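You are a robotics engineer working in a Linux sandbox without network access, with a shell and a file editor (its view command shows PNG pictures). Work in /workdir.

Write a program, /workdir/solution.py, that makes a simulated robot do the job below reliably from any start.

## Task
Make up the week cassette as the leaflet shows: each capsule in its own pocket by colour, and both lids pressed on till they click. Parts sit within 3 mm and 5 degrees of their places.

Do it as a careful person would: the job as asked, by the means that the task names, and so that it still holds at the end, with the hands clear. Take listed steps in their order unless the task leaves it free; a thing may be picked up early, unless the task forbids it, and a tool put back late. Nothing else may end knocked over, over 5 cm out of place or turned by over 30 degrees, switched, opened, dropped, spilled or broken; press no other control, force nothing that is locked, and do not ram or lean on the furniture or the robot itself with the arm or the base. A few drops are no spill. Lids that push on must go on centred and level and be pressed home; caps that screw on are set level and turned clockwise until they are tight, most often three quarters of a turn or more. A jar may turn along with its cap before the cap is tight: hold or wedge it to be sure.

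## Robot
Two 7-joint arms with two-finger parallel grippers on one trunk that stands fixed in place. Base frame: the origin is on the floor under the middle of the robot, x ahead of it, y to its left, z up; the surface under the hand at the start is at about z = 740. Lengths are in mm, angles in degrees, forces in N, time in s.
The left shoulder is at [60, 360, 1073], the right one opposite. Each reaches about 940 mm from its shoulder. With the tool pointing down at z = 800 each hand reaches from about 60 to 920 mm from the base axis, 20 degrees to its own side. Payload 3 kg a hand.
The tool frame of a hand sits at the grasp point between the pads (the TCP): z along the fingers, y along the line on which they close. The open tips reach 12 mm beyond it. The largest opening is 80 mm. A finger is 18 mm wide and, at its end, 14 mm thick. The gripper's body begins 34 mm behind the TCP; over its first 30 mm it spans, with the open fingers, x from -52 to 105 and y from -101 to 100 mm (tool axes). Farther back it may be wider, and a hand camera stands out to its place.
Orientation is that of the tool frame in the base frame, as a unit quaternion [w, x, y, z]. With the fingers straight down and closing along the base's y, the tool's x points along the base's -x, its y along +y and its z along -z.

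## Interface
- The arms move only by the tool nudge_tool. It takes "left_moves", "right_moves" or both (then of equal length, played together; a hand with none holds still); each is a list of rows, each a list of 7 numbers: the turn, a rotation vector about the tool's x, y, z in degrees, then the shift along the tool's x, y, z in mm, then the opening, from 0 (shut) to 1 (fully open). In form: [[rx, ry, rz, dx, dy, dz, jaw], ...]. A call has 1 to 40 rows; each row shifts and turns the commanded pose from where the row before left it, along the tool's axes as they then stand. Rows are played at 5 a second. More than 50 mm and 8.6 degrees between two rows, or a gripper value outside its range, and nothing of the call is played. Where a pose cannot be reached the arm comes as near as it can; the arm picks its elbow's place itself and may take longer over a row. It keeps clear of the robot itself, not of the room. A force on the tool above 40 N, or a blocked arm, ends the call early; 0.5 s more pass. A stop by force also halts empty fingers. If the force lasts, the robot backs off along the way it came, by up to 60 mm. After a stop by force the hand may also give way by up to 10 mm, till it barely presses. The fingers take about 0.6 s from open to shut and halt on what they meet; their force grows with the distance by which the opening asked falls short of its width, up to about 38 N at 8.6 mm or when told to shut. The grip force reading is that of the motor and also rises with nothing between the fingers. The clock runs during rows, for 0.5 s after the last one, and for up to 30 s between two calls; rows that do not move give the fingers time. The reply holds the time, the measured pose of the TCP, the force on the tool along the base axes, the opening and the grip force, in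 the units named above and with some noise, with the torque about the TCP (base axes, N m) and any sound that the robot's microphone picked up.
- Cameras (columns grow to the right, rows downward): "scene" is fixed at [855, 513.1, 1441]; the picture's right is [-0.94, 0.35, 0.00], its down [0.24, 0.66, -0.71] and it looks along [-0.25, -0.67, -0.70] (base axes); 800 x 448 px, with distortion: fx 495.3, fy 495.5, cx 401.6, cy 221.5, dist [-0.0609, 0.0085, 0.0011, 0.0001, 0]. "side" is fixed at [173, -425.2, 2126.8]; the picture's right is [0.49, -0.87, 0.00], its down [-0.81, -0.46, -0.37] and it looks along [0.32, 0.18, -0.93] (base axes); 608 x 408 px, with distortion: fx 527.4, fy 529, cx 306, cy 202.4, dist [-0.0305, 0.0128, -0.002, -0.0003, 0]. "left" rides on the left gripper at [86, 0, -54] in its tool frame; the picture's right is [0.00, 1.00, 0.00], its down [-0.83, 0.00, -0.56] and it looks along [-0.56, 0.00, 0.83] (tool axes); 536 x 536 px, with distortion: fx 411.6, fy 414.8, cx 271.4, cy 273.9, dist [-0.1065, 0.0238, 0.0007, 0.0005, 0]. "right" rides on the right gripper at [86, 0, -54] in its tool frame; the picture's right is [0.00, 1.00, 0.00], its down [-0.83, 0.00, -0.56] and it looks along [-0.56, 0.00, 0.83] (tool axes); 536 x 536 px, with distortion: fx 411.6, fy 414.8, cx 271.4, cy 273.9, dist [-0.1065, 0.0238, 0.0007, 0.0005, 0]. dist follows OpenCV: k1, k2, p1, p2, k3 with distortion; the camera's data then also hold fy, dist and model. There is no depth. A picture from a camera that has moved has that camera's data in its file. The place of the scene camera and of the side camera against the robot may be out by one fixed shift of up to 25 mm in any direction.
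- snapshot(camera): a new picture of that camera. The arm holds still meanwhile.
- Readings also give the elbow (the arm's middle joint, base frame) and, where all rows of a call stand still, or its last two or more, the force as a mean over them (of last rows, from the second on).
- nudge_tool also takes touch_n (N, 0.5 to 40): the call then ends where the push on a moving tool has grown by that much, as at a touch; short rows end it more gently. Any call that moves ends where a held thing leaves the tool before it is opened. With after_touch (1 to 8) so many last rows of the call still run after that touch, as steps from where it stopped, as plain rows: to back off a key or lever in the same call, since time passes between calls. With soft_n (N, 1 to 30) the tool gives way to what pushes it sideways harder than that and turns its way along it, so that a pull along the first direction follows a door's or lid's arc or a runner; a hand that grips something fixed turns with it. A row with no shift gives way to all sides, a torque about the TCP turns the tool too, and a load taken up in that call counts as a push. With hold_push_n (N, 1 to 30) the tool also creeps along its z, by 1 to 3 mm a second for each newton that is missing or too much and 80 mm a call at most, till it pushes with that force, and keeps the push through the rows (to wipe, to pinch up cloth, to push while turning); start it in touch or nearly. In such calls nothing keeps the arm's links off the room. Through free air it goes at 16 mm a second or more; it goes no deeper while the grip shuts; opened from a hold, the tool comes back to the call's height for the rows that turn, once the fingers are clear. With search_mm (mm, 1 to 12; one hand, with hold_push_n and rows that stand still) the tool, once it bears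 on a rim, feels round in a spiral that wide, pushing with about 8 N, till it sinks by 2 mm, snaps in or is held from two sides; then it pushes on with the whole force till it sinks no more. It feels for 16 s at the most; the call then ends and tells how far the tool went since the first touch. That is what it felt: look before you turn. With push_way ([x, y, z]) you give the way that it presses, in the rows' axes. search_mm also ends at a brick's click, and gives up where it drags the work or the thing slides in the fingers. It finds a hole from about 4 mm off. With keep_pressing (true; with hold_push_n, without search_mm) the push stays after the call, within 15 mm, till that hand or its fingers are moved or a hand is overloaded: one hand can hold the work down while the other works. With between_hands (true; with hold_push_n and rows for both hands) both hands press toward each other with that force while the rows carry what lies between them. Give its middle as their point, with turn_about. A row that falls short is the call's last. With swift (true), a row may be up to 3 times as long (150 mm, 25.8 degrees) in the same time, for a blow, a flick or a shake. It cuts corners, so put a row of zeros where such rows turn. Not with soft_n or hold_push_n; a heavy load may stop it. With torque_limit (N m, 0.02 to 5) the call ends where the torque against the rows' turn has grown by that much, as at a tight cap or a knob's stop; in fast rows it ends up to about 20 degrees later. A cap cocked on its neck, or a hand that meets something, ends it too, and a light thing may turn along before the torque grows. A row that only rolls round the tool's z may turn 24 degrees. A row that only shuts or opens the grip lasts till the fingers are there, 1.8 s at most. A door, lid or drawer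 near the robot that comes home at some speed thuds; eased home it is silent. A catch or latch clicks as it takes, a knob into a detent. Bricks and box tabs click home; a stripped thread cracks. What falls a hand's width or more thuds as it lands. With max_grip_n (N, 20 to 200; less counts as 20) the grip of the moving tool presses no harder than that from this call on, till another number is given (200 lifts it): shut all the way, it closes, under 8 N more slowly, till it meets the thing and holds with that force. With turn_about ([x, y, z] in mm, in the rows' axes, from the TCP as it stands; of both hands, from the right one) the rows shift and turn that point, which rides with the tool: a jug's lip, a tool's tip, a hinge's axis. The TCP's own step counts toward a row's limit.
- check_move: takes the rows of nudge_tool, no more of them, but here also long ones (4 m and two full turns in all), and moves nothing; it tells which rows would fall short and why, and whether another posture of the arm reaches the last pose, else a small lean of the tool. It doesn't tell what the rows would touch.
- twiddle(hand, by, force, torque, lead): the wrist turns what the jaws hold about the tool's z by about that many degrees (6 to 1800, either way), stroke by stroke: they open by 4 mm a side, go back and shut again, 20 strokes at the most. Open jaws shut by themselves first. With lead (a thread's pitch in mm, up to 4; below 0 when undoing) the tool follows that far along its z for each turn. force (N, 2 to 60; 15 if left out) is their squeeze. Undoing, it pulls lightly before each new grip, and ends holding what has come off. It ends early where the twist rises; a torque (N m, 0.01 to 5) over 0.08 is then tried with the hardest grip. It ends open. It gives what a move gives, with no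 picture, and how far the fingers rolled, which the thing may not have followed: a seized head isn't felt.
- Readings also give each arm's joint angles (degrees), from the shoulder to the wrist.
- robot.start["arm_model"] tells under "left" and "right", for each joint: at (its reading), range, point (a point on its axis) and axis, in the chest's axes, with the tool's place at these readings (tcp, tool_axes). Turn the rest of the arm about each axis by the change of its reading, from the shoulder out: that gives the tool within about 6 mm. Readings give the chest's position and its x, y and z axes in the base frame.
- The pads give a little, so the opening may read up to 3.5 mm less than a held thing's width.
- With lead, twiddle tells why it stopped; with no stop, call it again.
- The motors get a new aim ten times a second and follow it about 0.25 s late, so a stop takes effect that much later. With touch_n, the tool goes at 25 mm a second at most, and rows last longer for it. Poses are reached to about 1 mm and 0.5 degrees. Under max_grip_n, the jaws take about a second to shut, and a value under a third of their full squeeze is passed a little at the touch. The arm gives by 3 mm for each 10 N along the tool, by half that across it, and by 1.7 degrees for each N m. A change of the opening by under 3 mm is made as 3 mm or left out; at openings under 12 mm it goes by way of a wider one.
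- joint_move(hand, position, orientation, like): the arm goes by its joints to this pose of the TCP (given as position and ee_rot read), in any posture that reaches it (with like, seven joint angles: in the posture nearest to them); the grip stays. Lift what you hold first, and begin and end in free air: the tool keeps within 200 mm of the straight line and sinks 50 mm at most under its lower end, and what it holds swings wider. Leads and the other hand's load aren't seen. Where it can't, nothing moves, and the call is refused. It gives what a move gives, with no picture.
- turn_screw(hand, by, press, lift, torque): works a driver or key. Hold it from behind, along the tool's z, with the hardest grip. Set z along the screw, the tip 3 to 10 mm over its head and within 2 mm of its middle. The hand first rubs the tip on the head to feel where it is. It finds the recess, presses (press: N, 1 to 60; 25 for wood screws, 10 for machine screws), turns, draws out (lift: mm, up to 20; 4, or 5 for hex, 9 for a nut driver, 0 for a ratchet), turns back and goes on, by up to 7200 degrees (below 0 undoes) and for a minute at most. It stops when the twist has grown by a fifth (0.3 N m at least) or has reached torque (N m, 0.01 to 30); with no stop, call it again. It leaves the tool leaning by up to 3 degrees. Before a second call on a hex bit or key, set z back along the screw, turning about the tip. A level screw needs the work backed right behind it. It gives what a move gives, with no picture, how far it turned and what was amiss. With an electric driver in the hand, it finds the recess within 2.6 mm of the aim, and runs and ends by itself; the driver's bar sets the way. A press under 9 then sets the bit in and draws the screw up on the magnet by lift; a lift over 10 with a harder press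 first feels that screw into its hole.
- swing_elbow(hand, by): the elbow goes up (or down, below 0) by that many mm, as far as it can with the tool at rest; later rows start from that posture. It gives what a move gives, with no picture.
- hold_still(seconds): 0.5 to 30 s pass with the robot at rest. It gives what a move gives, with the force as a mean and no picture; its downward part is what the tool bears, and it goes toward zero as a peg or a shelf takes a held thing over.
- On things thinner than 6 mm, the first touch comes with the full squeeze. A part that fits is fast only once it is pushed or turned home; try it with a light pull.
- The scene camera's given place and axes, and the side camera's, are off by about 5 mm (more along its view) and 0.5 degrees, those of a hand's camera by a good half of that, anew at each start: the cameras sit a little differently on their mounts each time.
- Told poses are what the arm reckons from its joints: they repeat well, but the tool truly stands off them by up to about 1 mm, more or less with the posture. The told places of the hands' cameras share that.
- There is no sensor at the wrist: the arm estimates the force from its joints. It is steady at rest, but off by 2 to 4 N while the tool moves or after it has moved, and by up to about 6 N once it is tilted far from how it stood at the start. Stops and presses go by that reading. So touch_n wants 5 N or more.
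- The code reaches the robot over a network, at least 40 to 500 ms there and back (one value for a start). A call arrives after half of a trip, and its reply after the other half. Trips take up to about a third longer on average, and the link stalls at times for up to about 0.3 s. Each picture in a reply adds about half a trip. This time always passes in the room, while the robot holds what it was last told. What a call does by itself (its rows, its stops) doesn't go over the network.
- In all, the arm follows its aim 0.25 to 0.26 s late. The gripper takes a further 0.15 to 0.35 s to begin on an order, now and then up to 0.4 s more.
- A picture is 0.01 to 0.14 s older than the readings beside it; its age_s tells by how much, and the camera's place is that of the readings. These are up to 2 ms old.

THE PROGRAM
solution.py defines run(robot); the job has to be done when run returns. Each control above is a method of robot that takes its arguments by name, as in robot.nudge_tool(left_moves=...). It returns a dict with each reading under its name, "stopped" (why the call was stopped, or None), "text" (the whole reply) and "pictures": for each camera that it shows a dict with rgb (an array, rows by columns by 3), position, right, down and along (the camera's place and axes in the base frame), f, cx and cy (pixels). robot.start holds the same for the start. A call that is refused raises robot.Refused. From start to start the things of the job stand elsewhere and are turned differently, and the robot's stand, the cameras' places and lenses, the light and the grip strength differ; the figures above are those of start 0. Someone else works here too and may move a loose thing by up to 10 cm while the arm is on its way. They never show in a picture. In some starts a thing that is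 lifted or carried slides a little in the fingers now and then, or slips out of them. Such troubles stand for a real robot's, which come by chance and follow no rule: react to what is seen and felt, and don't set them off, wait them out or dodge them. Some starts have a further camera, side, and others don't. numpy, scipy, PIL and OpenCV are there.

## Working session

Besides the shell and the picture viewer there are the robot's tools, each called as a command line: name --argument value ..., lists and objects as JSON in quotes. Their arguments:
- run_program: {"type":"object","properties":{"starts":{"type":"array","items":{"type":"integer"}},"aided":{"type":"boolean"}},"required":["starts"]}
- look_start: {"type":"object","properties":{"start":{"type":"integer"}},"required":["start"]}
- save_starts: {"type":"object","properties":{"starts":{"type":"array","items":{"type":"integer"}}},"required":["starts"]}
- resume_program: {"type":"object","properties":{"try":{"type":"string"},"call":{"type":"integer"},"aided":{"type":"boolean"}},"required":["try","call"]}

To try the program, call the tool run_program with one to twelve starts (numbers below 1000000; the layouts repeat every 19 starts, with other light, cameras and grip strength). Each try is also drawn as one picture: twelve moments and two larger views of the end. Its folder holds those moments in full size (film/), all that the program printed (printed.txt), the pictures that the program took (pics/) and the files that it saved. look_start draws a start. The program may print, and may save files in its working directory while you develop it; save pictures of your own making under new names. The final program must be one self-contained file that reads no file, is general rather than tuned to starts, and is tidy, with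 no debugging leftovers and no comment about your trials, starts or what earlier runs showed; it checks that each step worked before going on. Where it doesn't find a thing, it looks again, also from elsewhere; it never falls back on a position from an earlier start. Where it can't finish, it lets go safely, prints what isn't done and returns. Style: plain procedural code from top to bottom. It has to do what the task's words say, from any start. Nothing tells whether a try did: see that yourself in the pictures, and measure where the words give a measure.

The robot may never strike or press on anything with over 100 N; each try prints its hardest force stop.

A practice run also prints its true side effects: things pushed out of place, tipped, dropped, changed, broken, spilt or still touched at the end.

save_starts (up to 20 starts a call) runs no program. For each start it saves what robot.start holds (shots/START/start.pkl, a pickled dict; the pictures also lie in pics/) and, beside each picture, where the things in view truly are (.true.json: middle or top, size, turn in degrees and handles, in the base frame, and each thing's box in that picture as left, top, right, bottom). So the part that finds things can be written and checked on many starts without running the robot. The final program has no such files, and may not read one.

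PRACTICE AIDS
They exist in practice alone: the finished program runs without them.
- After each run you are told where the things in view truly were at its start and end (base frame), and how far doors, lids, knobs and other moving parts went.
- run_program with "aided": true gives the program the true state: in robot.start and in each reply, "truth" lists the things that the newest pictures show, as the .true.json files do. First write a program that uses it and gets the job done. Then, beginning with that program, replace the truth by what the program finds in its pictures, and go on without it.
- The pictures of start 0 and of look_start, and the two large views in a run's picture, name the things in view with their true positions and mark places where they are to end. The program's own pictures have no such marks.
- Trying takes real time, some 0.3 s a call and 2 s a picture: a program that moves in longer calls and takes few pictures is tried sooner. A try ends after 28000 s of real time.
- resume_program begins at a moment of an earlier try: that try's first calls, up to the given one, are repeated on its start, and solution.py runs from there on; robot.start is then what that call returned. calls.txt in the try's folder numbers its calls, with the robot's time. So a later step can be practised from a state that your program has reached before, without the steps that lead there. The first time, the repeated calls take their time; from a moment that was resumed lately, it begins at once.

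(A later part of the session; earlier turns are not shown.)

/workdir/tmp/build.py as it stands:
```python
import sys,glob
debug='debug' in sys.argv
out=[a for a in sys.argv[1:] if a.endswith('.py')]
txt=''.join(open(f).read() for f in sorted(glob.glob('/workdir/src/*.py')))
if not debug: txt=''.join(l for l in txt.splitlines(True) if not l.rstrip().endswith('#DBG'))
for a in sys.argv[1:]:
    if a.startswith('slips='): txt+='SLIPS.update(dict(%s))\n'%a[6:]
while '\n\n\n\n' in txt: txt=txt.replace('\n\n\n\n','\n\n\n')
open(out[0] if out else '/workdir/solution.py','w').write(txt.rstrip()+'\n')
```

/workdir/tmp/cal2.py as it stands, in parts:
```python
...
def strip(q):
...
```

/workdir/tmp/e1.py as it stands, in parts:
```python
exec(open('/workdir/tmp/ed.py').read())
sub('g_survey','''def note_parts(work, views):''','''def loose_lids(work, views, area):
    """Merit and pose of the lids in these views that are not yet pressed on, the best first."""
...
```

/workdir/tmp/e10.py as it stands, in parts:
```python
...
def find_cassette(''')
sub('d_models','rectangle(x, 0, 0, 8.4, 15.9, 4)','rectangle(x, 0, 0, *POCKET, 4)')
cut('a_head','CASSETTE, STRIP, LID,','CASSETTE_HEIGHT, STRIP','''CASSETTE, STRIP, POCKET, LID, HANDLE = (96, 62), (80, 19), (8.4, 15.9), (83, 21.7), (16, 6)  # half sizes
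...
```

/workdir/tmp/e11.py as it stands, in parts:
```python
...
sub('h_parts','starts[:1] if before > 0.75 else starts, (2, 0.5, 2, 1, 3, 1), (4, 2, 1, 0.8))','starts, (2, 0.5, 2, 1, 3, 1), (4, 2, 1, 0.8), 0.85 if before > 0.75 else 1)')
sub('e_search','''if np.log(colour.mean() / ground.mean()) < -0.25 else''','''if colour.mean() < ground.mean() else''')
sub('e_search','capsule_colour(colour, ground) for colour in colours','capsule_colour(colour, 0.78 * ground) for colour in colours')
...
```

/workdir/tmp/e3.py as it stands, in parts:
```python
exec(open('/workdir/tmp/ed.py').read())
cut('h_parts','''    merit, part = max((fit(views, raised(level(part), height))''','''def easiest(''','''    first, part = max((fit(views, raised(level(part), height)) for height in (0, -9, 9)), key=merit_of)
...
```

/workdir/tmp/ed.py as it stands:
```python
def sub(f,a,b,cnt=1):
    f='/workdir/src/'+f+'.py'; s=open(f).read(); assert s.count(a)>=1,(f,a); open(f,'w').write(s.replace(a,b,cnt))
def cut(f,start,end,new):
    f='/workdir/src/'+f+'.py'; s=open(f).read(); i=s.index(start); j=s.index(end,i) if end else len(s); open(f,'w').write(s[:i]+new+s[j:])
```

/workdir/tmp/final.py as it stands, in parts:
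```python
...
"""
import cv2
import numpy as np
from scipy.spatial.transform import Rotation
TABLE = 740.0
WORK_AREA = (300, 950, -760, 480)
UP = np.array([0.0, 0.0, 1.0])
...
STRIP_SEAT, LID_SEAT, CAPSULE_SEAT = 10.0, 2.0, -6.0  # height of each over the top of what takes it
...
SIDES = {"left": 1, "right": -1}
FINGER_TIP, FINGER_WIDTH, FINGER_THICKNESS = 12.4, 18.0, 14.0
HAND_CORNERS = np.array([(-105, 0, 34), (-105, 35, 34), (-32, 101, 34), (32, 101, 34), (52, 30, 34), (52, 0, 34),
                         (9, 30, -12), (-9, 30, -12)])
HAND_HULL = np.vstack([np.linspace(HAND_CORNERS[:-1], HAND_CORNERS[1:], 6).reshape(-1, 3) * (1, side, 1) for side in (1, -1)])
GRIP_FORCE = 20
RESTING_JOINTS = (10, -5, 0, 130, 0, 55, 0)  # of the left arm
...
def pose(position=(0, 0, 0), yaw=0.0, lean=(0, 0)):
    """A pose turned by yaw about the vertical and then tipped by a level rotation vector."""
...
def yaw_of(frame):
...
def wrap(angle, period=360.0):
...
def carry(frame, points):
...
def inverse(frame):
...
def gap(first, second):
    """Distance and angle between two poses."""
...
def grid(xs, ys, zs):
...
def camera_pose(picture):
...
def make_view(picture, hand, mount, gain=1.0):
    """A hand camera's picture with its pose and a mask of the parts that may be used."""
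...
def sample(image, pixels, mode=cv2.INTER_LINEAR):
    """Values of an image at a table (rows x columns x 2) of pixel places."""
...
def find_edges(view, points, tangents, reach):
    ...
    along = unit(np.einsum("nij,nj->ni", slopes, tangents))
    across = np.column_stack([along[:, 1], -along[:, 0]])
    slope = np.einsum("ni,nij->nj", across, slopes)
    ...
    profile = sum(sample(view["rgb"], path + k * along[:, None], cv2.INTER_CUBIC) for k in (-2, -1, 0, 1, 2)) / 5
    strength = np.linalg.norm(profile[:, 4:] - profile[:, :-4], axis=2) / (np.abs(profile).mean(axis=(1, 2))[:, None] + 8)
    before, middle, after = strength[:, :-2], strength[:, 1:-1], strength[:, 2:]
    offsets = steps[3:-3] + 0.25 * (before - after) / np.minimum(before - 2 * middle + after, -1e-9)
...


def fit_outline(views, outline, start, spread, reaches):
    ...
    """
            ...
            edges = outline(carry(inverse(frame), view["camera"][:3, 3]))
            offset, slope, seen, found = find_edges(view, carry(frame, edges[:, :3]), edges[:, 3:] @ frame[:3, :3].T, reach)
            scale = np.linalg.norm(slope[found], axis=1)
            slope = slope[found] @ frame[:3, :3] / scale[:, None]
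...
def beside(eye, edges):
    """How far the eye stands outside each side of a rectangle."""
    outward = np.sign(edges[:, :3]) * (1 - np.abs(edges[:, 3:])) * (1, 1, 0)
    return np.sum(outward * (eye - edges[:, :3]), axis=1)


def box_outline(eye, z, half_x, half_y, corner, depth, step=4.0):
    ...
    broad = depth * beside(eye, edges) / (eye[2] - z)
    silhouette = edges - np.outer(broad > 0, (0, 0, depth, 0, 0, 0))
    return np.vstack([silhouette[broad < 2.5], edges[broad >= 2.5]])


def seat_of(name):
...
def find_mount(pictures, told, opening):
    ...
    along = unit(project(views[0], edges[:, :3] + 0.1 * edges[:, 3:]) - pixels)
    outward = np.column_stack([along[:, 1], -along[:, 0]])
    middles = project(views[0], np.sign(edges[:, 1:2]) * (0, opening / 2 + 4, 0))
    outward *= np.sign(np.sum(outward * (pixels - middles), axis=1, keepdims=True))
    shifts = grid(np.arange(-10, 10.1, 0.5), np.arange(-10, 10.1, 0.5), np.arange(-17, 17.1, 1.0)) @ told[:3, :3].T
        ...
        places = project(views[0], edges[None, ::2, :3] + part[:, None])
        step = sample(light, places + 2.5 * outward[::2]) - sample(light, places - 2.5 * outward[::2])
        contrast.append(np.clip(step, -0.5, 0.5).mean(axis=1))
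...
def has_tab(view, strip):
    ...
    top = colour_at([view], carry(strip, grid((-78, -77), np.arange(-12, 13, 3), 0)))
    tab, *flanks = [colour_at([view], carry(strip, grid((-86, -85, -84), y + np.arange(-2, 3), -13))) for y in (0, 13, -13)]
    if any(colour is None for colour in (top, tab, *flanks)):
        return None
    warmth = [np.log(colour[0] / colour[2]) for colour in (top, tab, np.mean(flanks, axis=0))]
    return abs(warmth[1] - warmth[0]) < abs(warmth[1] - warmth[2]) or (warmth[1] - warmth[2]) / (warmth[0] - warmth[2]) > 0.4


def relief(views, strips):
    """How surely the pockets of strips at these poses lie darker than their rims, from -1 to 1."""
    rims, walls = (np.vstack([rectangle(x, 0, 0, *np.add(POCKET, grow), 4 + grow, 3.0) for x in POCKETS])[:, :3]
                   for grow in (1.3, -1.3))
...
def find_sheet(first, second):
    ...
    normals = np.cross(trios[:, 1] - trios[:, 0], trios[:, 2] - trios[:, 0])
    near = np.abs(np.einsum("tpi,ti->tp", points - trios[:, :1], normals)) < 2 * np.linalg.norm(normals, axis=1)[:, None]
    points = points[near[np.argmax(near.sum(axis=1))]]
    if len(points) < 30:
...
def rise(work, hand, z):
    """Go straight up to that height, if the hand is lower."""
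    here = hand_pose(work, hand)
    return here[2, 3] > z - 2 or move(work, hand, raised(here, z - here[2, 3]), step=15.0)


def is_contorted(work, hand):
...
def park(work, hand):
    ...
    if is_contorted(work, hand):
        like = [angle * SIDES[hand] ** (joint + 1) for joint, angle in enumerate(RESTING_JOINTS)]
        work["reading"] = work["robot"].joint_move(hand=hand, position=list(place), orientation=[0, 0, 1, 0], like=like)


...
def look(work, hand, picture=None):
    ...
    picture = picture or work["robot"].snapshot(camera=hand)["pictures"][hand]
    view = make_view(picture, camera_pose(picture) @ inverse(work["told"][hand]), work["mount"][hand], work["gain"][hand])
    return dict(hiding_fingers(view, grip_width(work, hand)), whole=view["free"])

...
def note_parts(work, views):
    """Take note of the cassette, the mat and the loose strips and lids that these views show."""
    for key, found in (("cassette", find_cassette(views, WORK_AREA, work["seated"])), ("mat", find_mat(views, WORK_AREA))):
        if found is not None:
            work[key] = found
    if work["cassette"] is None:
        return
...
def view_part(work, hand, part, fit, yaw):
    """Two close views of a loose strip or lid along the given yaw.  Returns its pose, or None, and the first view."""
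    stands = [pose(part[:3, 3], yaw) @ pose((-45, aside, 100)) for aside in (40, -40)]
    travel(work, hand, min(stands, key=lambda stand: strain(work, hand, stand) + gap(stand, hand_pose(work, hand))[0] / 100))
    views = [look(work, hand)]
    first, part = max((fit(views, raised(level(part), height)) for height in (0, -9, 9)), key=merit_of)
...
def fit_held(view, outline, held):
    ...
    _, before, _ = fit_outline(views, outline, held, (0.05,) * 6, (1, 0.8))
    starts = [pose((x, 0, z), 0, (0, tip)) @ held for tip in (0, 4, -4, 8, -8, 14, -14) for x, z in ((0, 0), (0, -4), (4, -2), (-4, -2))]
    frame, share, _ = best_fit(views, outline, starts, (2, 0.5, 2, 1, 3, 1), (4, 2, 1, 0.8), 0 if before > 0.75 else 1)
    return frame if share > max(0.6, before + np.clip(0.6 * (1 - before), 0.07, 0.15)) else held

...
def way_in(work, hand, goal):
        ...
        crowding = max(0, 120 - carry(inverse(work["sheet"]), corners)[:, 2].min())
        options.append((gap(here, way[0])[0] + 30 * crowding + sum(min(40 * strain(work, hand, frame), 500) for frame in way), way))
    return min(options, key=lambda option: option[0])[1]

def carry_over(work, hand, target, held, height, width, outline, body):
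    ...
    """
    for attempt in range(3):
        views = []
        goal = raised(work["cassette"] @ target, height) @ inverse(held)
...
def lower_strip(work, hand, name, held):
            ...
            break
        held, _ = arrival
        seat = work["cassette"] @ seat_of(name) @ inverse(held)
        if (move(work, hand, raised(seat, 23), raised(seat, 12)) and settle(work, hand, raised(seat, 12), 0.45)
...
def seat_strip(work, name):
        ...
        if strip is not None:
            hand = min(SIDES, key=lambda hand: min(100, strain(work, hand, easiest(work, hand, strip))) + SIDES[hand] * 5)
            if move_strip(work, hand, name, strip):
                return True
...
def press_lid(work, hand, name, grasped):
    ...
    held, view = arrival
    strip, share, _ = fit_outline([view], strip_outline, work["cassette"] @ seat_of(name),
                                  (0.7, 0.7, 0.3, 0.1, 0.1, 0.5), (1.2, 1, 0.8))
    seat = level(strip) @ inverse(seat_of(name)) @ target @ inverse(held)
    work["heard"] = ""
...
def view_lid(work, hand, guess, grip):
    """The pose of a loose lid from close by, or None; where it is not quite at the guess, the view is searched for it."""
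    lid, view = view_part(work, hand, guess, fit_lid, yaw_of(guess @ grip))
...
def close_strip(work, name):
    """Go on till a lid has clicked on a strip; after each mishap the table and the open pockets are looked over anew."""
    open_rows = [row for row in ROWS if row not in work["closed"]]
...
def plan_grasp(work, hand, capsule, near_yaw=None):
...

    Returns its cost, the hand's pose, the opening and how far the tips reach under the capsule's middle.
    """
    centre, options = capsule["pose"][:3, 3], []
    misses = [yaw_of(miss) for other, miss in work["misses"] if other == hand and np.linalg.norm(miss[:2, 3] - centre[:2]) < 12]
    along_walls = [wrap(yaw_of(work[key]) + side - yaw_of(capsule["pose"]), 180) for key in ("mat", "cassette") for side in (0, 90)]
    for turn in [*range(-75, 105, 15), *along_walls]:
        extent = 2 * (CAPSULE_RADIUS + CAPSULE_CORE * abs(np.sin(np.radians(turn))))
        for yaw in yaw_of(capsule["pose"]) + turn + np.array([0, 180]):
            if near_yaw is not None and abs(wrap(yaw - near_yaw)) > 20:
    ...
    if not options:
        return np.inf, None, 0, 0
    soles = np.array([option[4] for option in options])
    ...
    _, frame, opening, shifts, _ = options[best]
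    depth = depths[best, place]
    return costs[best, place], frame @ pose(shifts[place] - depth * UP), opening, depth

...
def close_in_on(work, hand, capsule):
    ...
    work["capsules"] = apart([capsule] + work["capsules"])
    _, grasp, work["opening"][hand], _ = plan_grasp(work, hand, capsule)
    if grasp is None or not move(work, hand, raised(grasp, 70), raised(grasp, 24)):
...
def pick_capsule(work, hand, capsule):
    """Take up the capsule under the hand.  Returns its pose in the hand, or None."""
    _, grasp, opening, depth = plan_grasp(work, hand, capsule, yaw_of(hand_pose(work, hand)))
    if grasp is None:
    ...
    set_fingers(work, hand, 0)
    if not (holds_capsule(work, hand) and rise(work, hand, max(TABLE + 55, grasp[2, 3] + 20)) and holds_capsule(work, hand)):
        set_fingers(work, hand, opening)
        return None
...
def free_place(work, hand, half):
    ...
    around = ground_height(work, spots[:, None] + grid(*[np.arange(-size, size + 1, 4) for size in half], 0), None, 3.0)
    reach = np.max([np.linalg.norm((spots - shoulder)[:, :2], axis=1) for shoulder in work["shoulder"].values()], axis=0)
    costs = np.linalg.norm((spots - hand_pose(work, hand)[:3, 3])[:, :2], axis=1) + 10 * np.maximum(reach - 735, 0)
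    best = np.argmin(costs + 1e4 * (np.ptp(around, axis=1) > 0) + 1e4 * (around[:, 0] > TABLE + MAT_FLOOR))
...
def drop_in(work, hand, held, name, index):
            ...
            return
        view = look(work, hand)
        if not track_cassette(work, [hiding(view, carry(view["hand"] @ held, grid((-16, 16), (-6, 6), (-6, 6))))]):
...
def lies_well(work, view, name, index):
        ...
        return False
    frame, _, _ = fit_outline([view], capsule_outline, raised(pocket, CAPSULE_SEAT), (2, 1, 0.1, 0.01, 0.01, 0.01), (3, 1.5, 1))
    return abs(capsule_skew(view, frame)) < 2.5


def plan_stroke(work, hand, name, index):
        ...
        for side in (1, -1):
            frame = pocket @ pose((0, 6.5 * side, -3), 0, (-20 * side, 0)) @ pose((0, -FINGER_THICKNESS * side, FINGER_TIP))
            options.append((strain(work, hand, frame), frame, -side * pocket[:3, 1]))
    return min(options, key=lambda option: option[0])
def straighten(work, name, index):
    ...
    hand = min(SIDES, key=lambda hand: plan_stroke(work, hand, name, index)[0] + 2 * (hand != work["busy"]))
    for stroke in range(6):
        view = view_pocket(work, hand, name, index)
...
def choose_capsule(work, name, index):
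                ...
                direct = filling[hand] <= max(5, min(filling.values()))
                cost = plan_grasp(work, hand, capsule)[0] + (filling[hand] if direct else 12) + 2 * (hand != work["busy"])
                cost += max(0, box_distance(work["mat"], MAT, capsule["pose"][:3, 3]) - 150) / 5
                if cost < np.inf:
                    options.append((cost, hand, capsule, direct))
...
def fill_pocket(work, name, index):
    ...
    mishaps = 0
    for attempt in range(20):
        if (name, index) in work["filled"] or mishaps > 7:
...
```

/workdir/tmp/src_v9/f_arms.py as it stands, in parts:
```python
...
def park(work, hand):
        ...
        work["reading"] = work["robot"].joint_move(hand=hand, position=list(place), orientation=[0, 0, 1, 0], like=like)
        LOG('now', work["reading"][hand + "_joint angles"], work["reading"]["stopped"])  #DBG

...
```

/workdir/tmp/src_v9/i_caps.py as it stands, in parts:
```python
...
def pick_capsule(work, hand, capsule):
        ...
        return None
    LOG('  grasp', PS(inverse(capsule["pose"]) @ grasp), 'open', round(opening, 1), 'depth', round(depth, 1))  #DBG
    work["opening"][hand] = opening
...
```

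```bash
cd /workdir && cp -r src tmp/src_v10 && cat > tmp/e4.py <<'EOF'
exec(open('/workdir/tmp/ed.py').read())
sub('a_head','''HAND_HULL = np.vstack([np.linspace(HAND_CORNERS[:-1], HAND_CORNERS[1:], 6).reshape(-1, 3) * (1, side, 1) for side in (1, -1)])''',
'''HAND_HULL = np.vstack([np.linspace(HAND_CORNERS[:-1], HAND_CORNERS[1:], 6).reshape(-1, 3) * (1, side, 1)
                       for side in (1, -1)])''')
sub('c_view','''    strength = np.linalg.norm(profile[:, 4:] - profile[:, :-4], axis=2) / (np.abs(profile).mean(axis=(1, 2))[:, None] + 8)
''','''    brightness = np.abs(profile).mean(axis=(1, 2))[:, None] + 8
    strength = np.linalg.norm(profile[:, 4:] - profile[:, :-4], axis=2) / brightness
''')
sub('c_view','''            offset, slope, seen, found = find_edges(view, carry(frame, edges[:, :3]), edges[:, 3:] @ frame[:3, :3].T, reach)
''','''            points, tangents = carry(frame, edges[:, :3]), edges[:, 3:] @ frame[:3, :3].T
            offset, slope, seen, found = find_edges(view, points, tangents, reach)
''')
sub('d_models','''    outward = np.sign(edges[:, :3]) * (1 - np.abs(edges[:, 3:])) * (1, 1, 0)
    return np.sum(outward * (eye''','''    normals = np.sign(edges[:, :3]) * (1 - np.abs(edges[:, 3:])) * (1, 1, 0)
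    return np.sum(normals * (eye''')
sub('d_models','''    silhouette = edges - np.outer(broad > 0, (0, 0, depth, 0, 0, 0))
    return np.vstack([silhouette[broad < 2.5]''','''    outer = edges - np.outer(broad > 0, (0, 0, depth, 0, 0, 0))
    return np.vstack([outer[broad < 2.5]''')
sub('d_models','''    outward = np.column_stack([along[:, 1], -along[:, 0]])''','''    across = np.column_stack([along[:, 1], -along[:, 0]])''')
sub('d_models','''    outward *= np.sign(np.sum(outward * (pixels''','''    across *= np.sign(np.sum(across * (pixels''')
sub('d_models','''places + 2.5 * outward[::2]) - sample(light, places - 2.5 * outward[::2])''','''places + 2.5 * across[::2]) - sample(light, places - 2.5 * across[::2])''')
cut('e_search','''    tab, *flanks = [colour_at''','''def relief(''','''    tab, *flanks = [colour_at([view], carry(strip, grid((-86, -85, -84), y + np.arange(-2, 3), -13)))
                    for y in (0, 13, -13)]
    if any(colour is None for colour in (top, tab, *flanks)):
        return None
    top, tab, ground = (np.log(colour[0] / colour[2]) for colour in (top, tab, np.mean(flanks, axis=0)))
    LOG('tab', np.array([top, tab, ground]))  #DBG
    return (tab - ground) * (top - ground) > 0.4 * (top - ground) ** 2


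''')
sub('e_search','''    near = np.abs(np.einsum("tpi,ti->tp", points - trios[:, :1], normals)) < 2 * np.linalg.norm(normals, axis=1)[:, None]
''','''    heights = np.einsum("tpi,ti->tp", points - trios[:, :1], normals)
    near = np.abs(heights) < 2 * np.linalg.norm(normals, axis=1)[:, None]
''')
sub('f_arms','''    view = make_view(picture, camera_pose(picture) @ inverse(work["told"][hand]), work["mount"][hand], work["gain"][hand])
''','''    frame = camera_pose(picture) @ inverse(work["told"][hand])
    view = make_view(picture, frame, work["mount"][hand], work["gain"][hand])
''')
sub('f_arms','''        work["reading"] = work["robot"].joint_move(hand=hand, position=list(place), orientation=[0, 0, 1, 0], like=like)
''','''        with suppress(work["robot"].Refused):
            work["reading"] = work["robot"].joint_move(hand=hand, position=[*place], orientation=[0, 0, 1, 0], like=like)
''')
sub('a_head','''import cv2
''','''from contextlib import suppress

import cv2
''')
sub('g_survey','''    for key, found in (("cassette", find_cassette(views, WORK_AREA, work["seated"])), ("mat", find_mat(views, WORK_AREA))):
        if found is not None:
            work[key] = found
''','''    found = {"cassette": find_cassette(views, WORK_AREA, work["seated"]), "mat": find_mat(views, WORK_AREA)}
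    work.update({key: frame for key, frame in found.items() if frame is not None})
''')
sub('h_parts','''    stands = [pose(part[:3, 3], yaw) @ pose((-45, aside, 100)) for aside in (40, -40)]
    travel(work, hand, min(stands, key=lambda stand: strain(work, hand, stand) + gap(stand, hand_pose(work, hand))[0] / 100))
''','''    here = hand_pose(work, hand)
    stands = [pose(part[:3, 3], yaw) @ pose((-45, aside, 100)) for aside in (40, -40)]
    travel(work, hand, min(stands, key=lambda stand: strain(work, hand, stand) + gap(stand, here)[0] / 100))
''')
sub('h_parts','''    starts = [pose((x, 0, z), 0, (0, tip)) @ held for tip in (0, 4, -4, 8, -8, 14, -14) for x, z in ((0, 0), (0, -4), (4, -2), (-4, -2))]
''','''    starts = [pose((x, 0, z), 0, (0, tip)) @ held
              for tip in (0, 4, -4, 8, -8, 14, -14) for x, z in ((0, 0), (0, -4), (4, -2), (-4, -2))]
''')
sub('h_parts','''        options.append((gap(here, way[0])[0] + 30 * crowding + sum(min(40 * strain(work, hand, frame), 500) for frame in way), way))
''','''        effort = sum(min(40 * strain(work, hand, frame), 500) for frame in way)
        options.append((gap(here, way[0])[0] + 30 * crowding + effort, way))
''')
sub('h_parts','''            hand = min(SIDES, key=lambda hand: min(100, strain(work, hand, easiest(work, hand, strip))) + SIDES[hand] * 5)
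            if move_strip(work, hand, name, strip):''','''            costs = {hand: min(100, strain(work, hand, easiest(work, hand, strip))) + SIDES[hand] * 5 for hand in SIDES}
            if move_strip(work, min(costs, key=costs.get), name, strip):''')
sub('h_parts','''"""The pose of a loose lid from close by, or None; where it is not quite at the guess, the view is searched for it."""''','''"""The pose of a loose lid from close by, or None; if it is not quite at the guess, it is sought nearby."""''')
sub('h_parts','''"""Go on till a lid has clicked on a strip; after each mishap the table and the open pockets are looked over anew."""''','''"""Go on till a lid has clicked on a strip; after each mishap the table and the open pockets are looked over."""''')
sub('h_parts','''    for attempt in range(3):
        views = []''','''    for _ in range(3):
        views = []''')
sub('h_parts','''    for attempt in range(3):
        arrival =''','''    for _ in range(3):
        arrival =''')
sub('h_parts','''        held, _ = arrival
''','''        held = arrival[0]
''')
sub('h_parts','''    strip, share, _ = fit_outline([view], strip_outline, work["cassette"] @ seat_of(name),
                                  (0.7, 0.7, 0.3, 0.1, 0.1, 0.5), (1.2, 1, 0.8))
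    LOG('strip under lid', PS(inverse(work["cassette"] @ seat_of(name)) @ strip), round(share, 2), JOLT(work))  #DBG''','''    strip, _, _ = fit_outline([view], strip_outline, work["cassette"] @ seat_of(name),
                              (0.7, 0.7, 0.3, 0.1, 0.1, 0.5), (1.2, 1, 0.8))
    LOG('strip under lid', PS(inverse(work["cassette"] @ seat_of(name)) @ strip), JOLT(work))  #DBG''')
sub('i_caps','''    misses = [yaw_of(miss) for other, miss in work["misses"] if other == hand and np.linalg.norm(miss[:2, 3] - centre[:2]) < 12]
    along_walls = [wrap(yaw_of(work[key]) + side - yaw_of(capsule["pose"]), 180) for key in ("mat", "cassette") for side in (0, 90)]
''','''    misses = [yaw_of(miss) for other, miss in work["misses"]
              if other == hand and np.linalg.norm(miss[:2, 3] - centre[:2]) < 12]
    along_walls = [wrap(yaw_of(work[key]) + side - yaw_of(capsule["pose"]), 180)
                   for key in ("mat", "cassette") for side in (0, 90)]
''')
sub('i_caps','''    Returns its cost, the hand's pose, the opening and how far the tips reach under the capsule's middle.''','''    Returns its cost, the hand's pose and the opening.''')
sub('i_caps','''        return np.inf, None, 0, 0''','''        return np.inf, None, work["opening"][hand]''')
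sub('i_caps','''    depth = depths[best, place]
    return costs[best, place], frame @ pose(shifts[place] - depth * UP), opening, depth''','''    return costs[best, place], frame @ pose(shifts[place] - depths[best, place] * UP), opening''')
sub('i_caps','''    _, grasp, work["opening"][hand], _ = plan_grasp''','''    _, grasp, work["opening"][hand] = plan_grasp''')
sub('i_caps','''    _, grasp, opening, depth = plan_grasp''','''    _, grasp, opening = plan_grasp''')
sub('i_caps',''', 'open', round(opening, 1), 'depth', round(depth, 1))''',''', 'open', round(opening, 1))''')
sub('i_caps','''    if not (holds_capsule(work, hand) and rise(work, hand, max(TABLE + 55, grasp[2, 3] + 20)) and holds_capsule(work, hand)):
''','''    lifted = holds_capsule(work, hand) and rise(work, hand, max(TABLE + 55, grasp[2, 3] + 20))
    if not lifted or not holds_capsule(work, hand):
''')
sub('i_caps','''    reach = np.max([np.linalg.norm((spots - shoulder)[:, :2], axis=1) for shoulder in work["shoulder"].values()], axis=0)
''','''    reach = np.maximum(*[np.linalg.norm((spots - shoulder)[:, :2], axis=1) for shoulder in work["shoulder"].values()])
''')
cut('i_caps','''    for attempt in range(3):
        cost, goal = plan_filling''','''        view = look(work, hand)''','''    for _ in range(3):
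        cost, goal = plan_filling(work, hand, held, name, index)
        arrived = cost < np.inf and move(work, hand, *way_round(work, hand, raised(goal, 22)))
        if not arrived or not holds_capsule(work, hand):
            return
''')
sub('i_caps','''    for attempt in range(3):
        pocket =''','''    for _ in range(3):
        pocket =''')
sub('i_caps','''    frame, _, _ = fit_outline([view], capsule_outline, raised(pocket, CAPSULE_SEAT), (2, 1, 0.1, 0.01, 0.01, 0.01), (3, 1.5, 1))
''','''    frame, _, _ = fit_outline([view], capsule_outline, raised(pocket, CAPSULE_SEAT),
                              (2, 1, 0.1, 0.01, 0.01, 0.01), (3, 1.5, 1))
''')
sub('i_caps','''            frame = pocket @ pose((0, 6.5 * side, -3), 0, (-20 * side, 0)) @ pose((0, -FINGER_THICKNESS * side, FINGER_TIP))
''','''            edge = pocket @ pose((0, 6.5 * side, -3), 0, (-20 * side, 0))
            frame = edge @ pose((0, -FINGER_THICKNESS * side, FINGER_TIP))
''')
sub('i_caps','''    for stroke in range(6):''','''    for _ in range(6):''')
sub('i_caps','''                cost = plan_grasp(work, hand, capsule)[0] + (filling[hand] if direct else 12) + 2 * (hand != work["busy"])
''','''                cost = plan_grasp(work, hand, capsule)[0] + (filling[hand] if direct else 12)
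                cost += 2 * (hand != work["busy"])
''')
sub('i_caps','''    for attempt in range(20):''','''    for _ in range(20):''')
EOF
python3 tmp/e4.py && python3 tmp/build.py tmp/final.py && python3 tmp/lint.py tmp/final.py long; grep -h "^tab" runs/0[23]*/log.txt | python3 -c "
import sys,numpy as np
W=np.array([[float(x) for x in l.strip()[5:-1].split()] for l in sys.stdin]); t,a,g=W.T
old=(abs(a-t)<abs(a-g))|((a-g)/(t-g)>.4); new=(a-g)*(t-g)>.4*(t-g)**2
r=(a-g)/(t-g); print(len(W),(old!=new).sum(),np.sort(r[new])[:8].round(2),np.sort(r[~new])[-8:].round(2))"; grep -h "^tab" runs/02*/log.txt | wc -l; grep -A3 "#48 MISHAP" runs/036_start85/log.txt | head -1; grep -n '"opening"\]\[hand\]' src/*.py | grep -v DBG | wc -l
```

```text
unused top ['run']
unused in drawing_outline {'eye'}
unused in find_mount {'eye'}
UNDEFINED in park {'suppress'}
1820 lines; 1 over 120
854 121             work["reading"] = work["robot"].joint_move(hand=hand, position=[*place], orientation=[0, 0, 1, 0], like=like)
138 0 [1.   1.02 1.06 1.08 1.11 1.11 1.13 1.16] [0.23 0.23 0.25 0.25 0.3  0.3  0.32 0.33]
62
   #48 MISHAP
14
```

```bash
cd /workdir && grep -H "^tab" runs/0*/log.txt | python3 -c "
import sys,numpy as np
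L=[]
for l in sys.stdin:
    f,s=l.split(':',1); v=[float(x) for x in s.strip()[5:-1].split()]
    if len(v)==3: t,a,g=v; L.append(((a-g)/(t-g),f[5:-8],v))
L.sort(); print(len(L)); [print(round(r,2),f,v) for r,f,v in L if 0.2<r<1.1]; print(L[0],L[-1])"
```

```text
211
0.2 036_start84 [0.77, 0.18, 0.03]
0.2 035_start76 [0.81, 0.3, 0.17]
0.22 032_start65 [0.74, 0.2, 0.05]
0.23 023_start49 [0.72, 0.22, 0.07]
0.23 018_start15 [0.75, 0.22, 0.06]
0.23 035_start70 [0.79, 0.23, 0.06]
0.25 032_start68 [0.7, 0.21, 0.05]
0.25 032_start61 [0.8, 0.25, 0.07]
0.3 020_start9 [0.73, 0.28, 0.09]
0.3 035_start72 [0.68, 0.22, 0.02]
0.32 023_start43 [0.65, 0.26, 0.08]
0.33 024_start53 [0.71, 0.25, 0.02]
0.95 008_start18 [-0.29, -0.26, 0.27]
1.0 036_start81 [-0.52, -0.52, -0.09]
1.02 035_start73 [-0.5, -0.51, -0.01]
1.04 008_start1 [-0.37, -0.39, 0.17]
1.06 020_start16 [0.79, 0.84, 0.02]
1.08 020_start16 [0.8, 0.86, 0.05]
(-0.9999999999999944, '035_start75', [-0.54, -0.58, -0.56]) (2.3684210526315788, '020_start1', [0.52, 0.78, 0.33])
```

```bash
cd /workdir && cat > tmp/e5.py <<'EOF'
exec(open('/workdir/tmp/ed.py').read())
sub('e_search','> 0.4 * (top - ground) ** 2','> 0.6 * (top - ground) ** 2')
cut('f_arms','''        like = [angle''','''        LOG('now',''','''        robot, like = work["robot"], [angle * SIDES[hand] ** (joint + 1) for joint, angle in enumerate(RESTING_JOINTS)]
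        with suppress(robot.Refused):
            work["reading"] = robot.joint_move(hand=hand, position=list(place), orientation=[0, 0, 1, 0], like=like)
''')
EOF
python3 tmp/e5.py; python3 tmp/build.py tmp/final.py && python3 tmp/lint.py tmp/final.py long; python3 tmp/build.py debug slips=strip=0.3,lid=0.3,capsule=0,most=2; python3 -c "import solution"
```

```text
unused top ['run']
unused in drawing_outline {'eye'}
unused in find_mount {'eye'}
UNDEFINED in park {'suppress'}
1820 lines; 0 over 120
```

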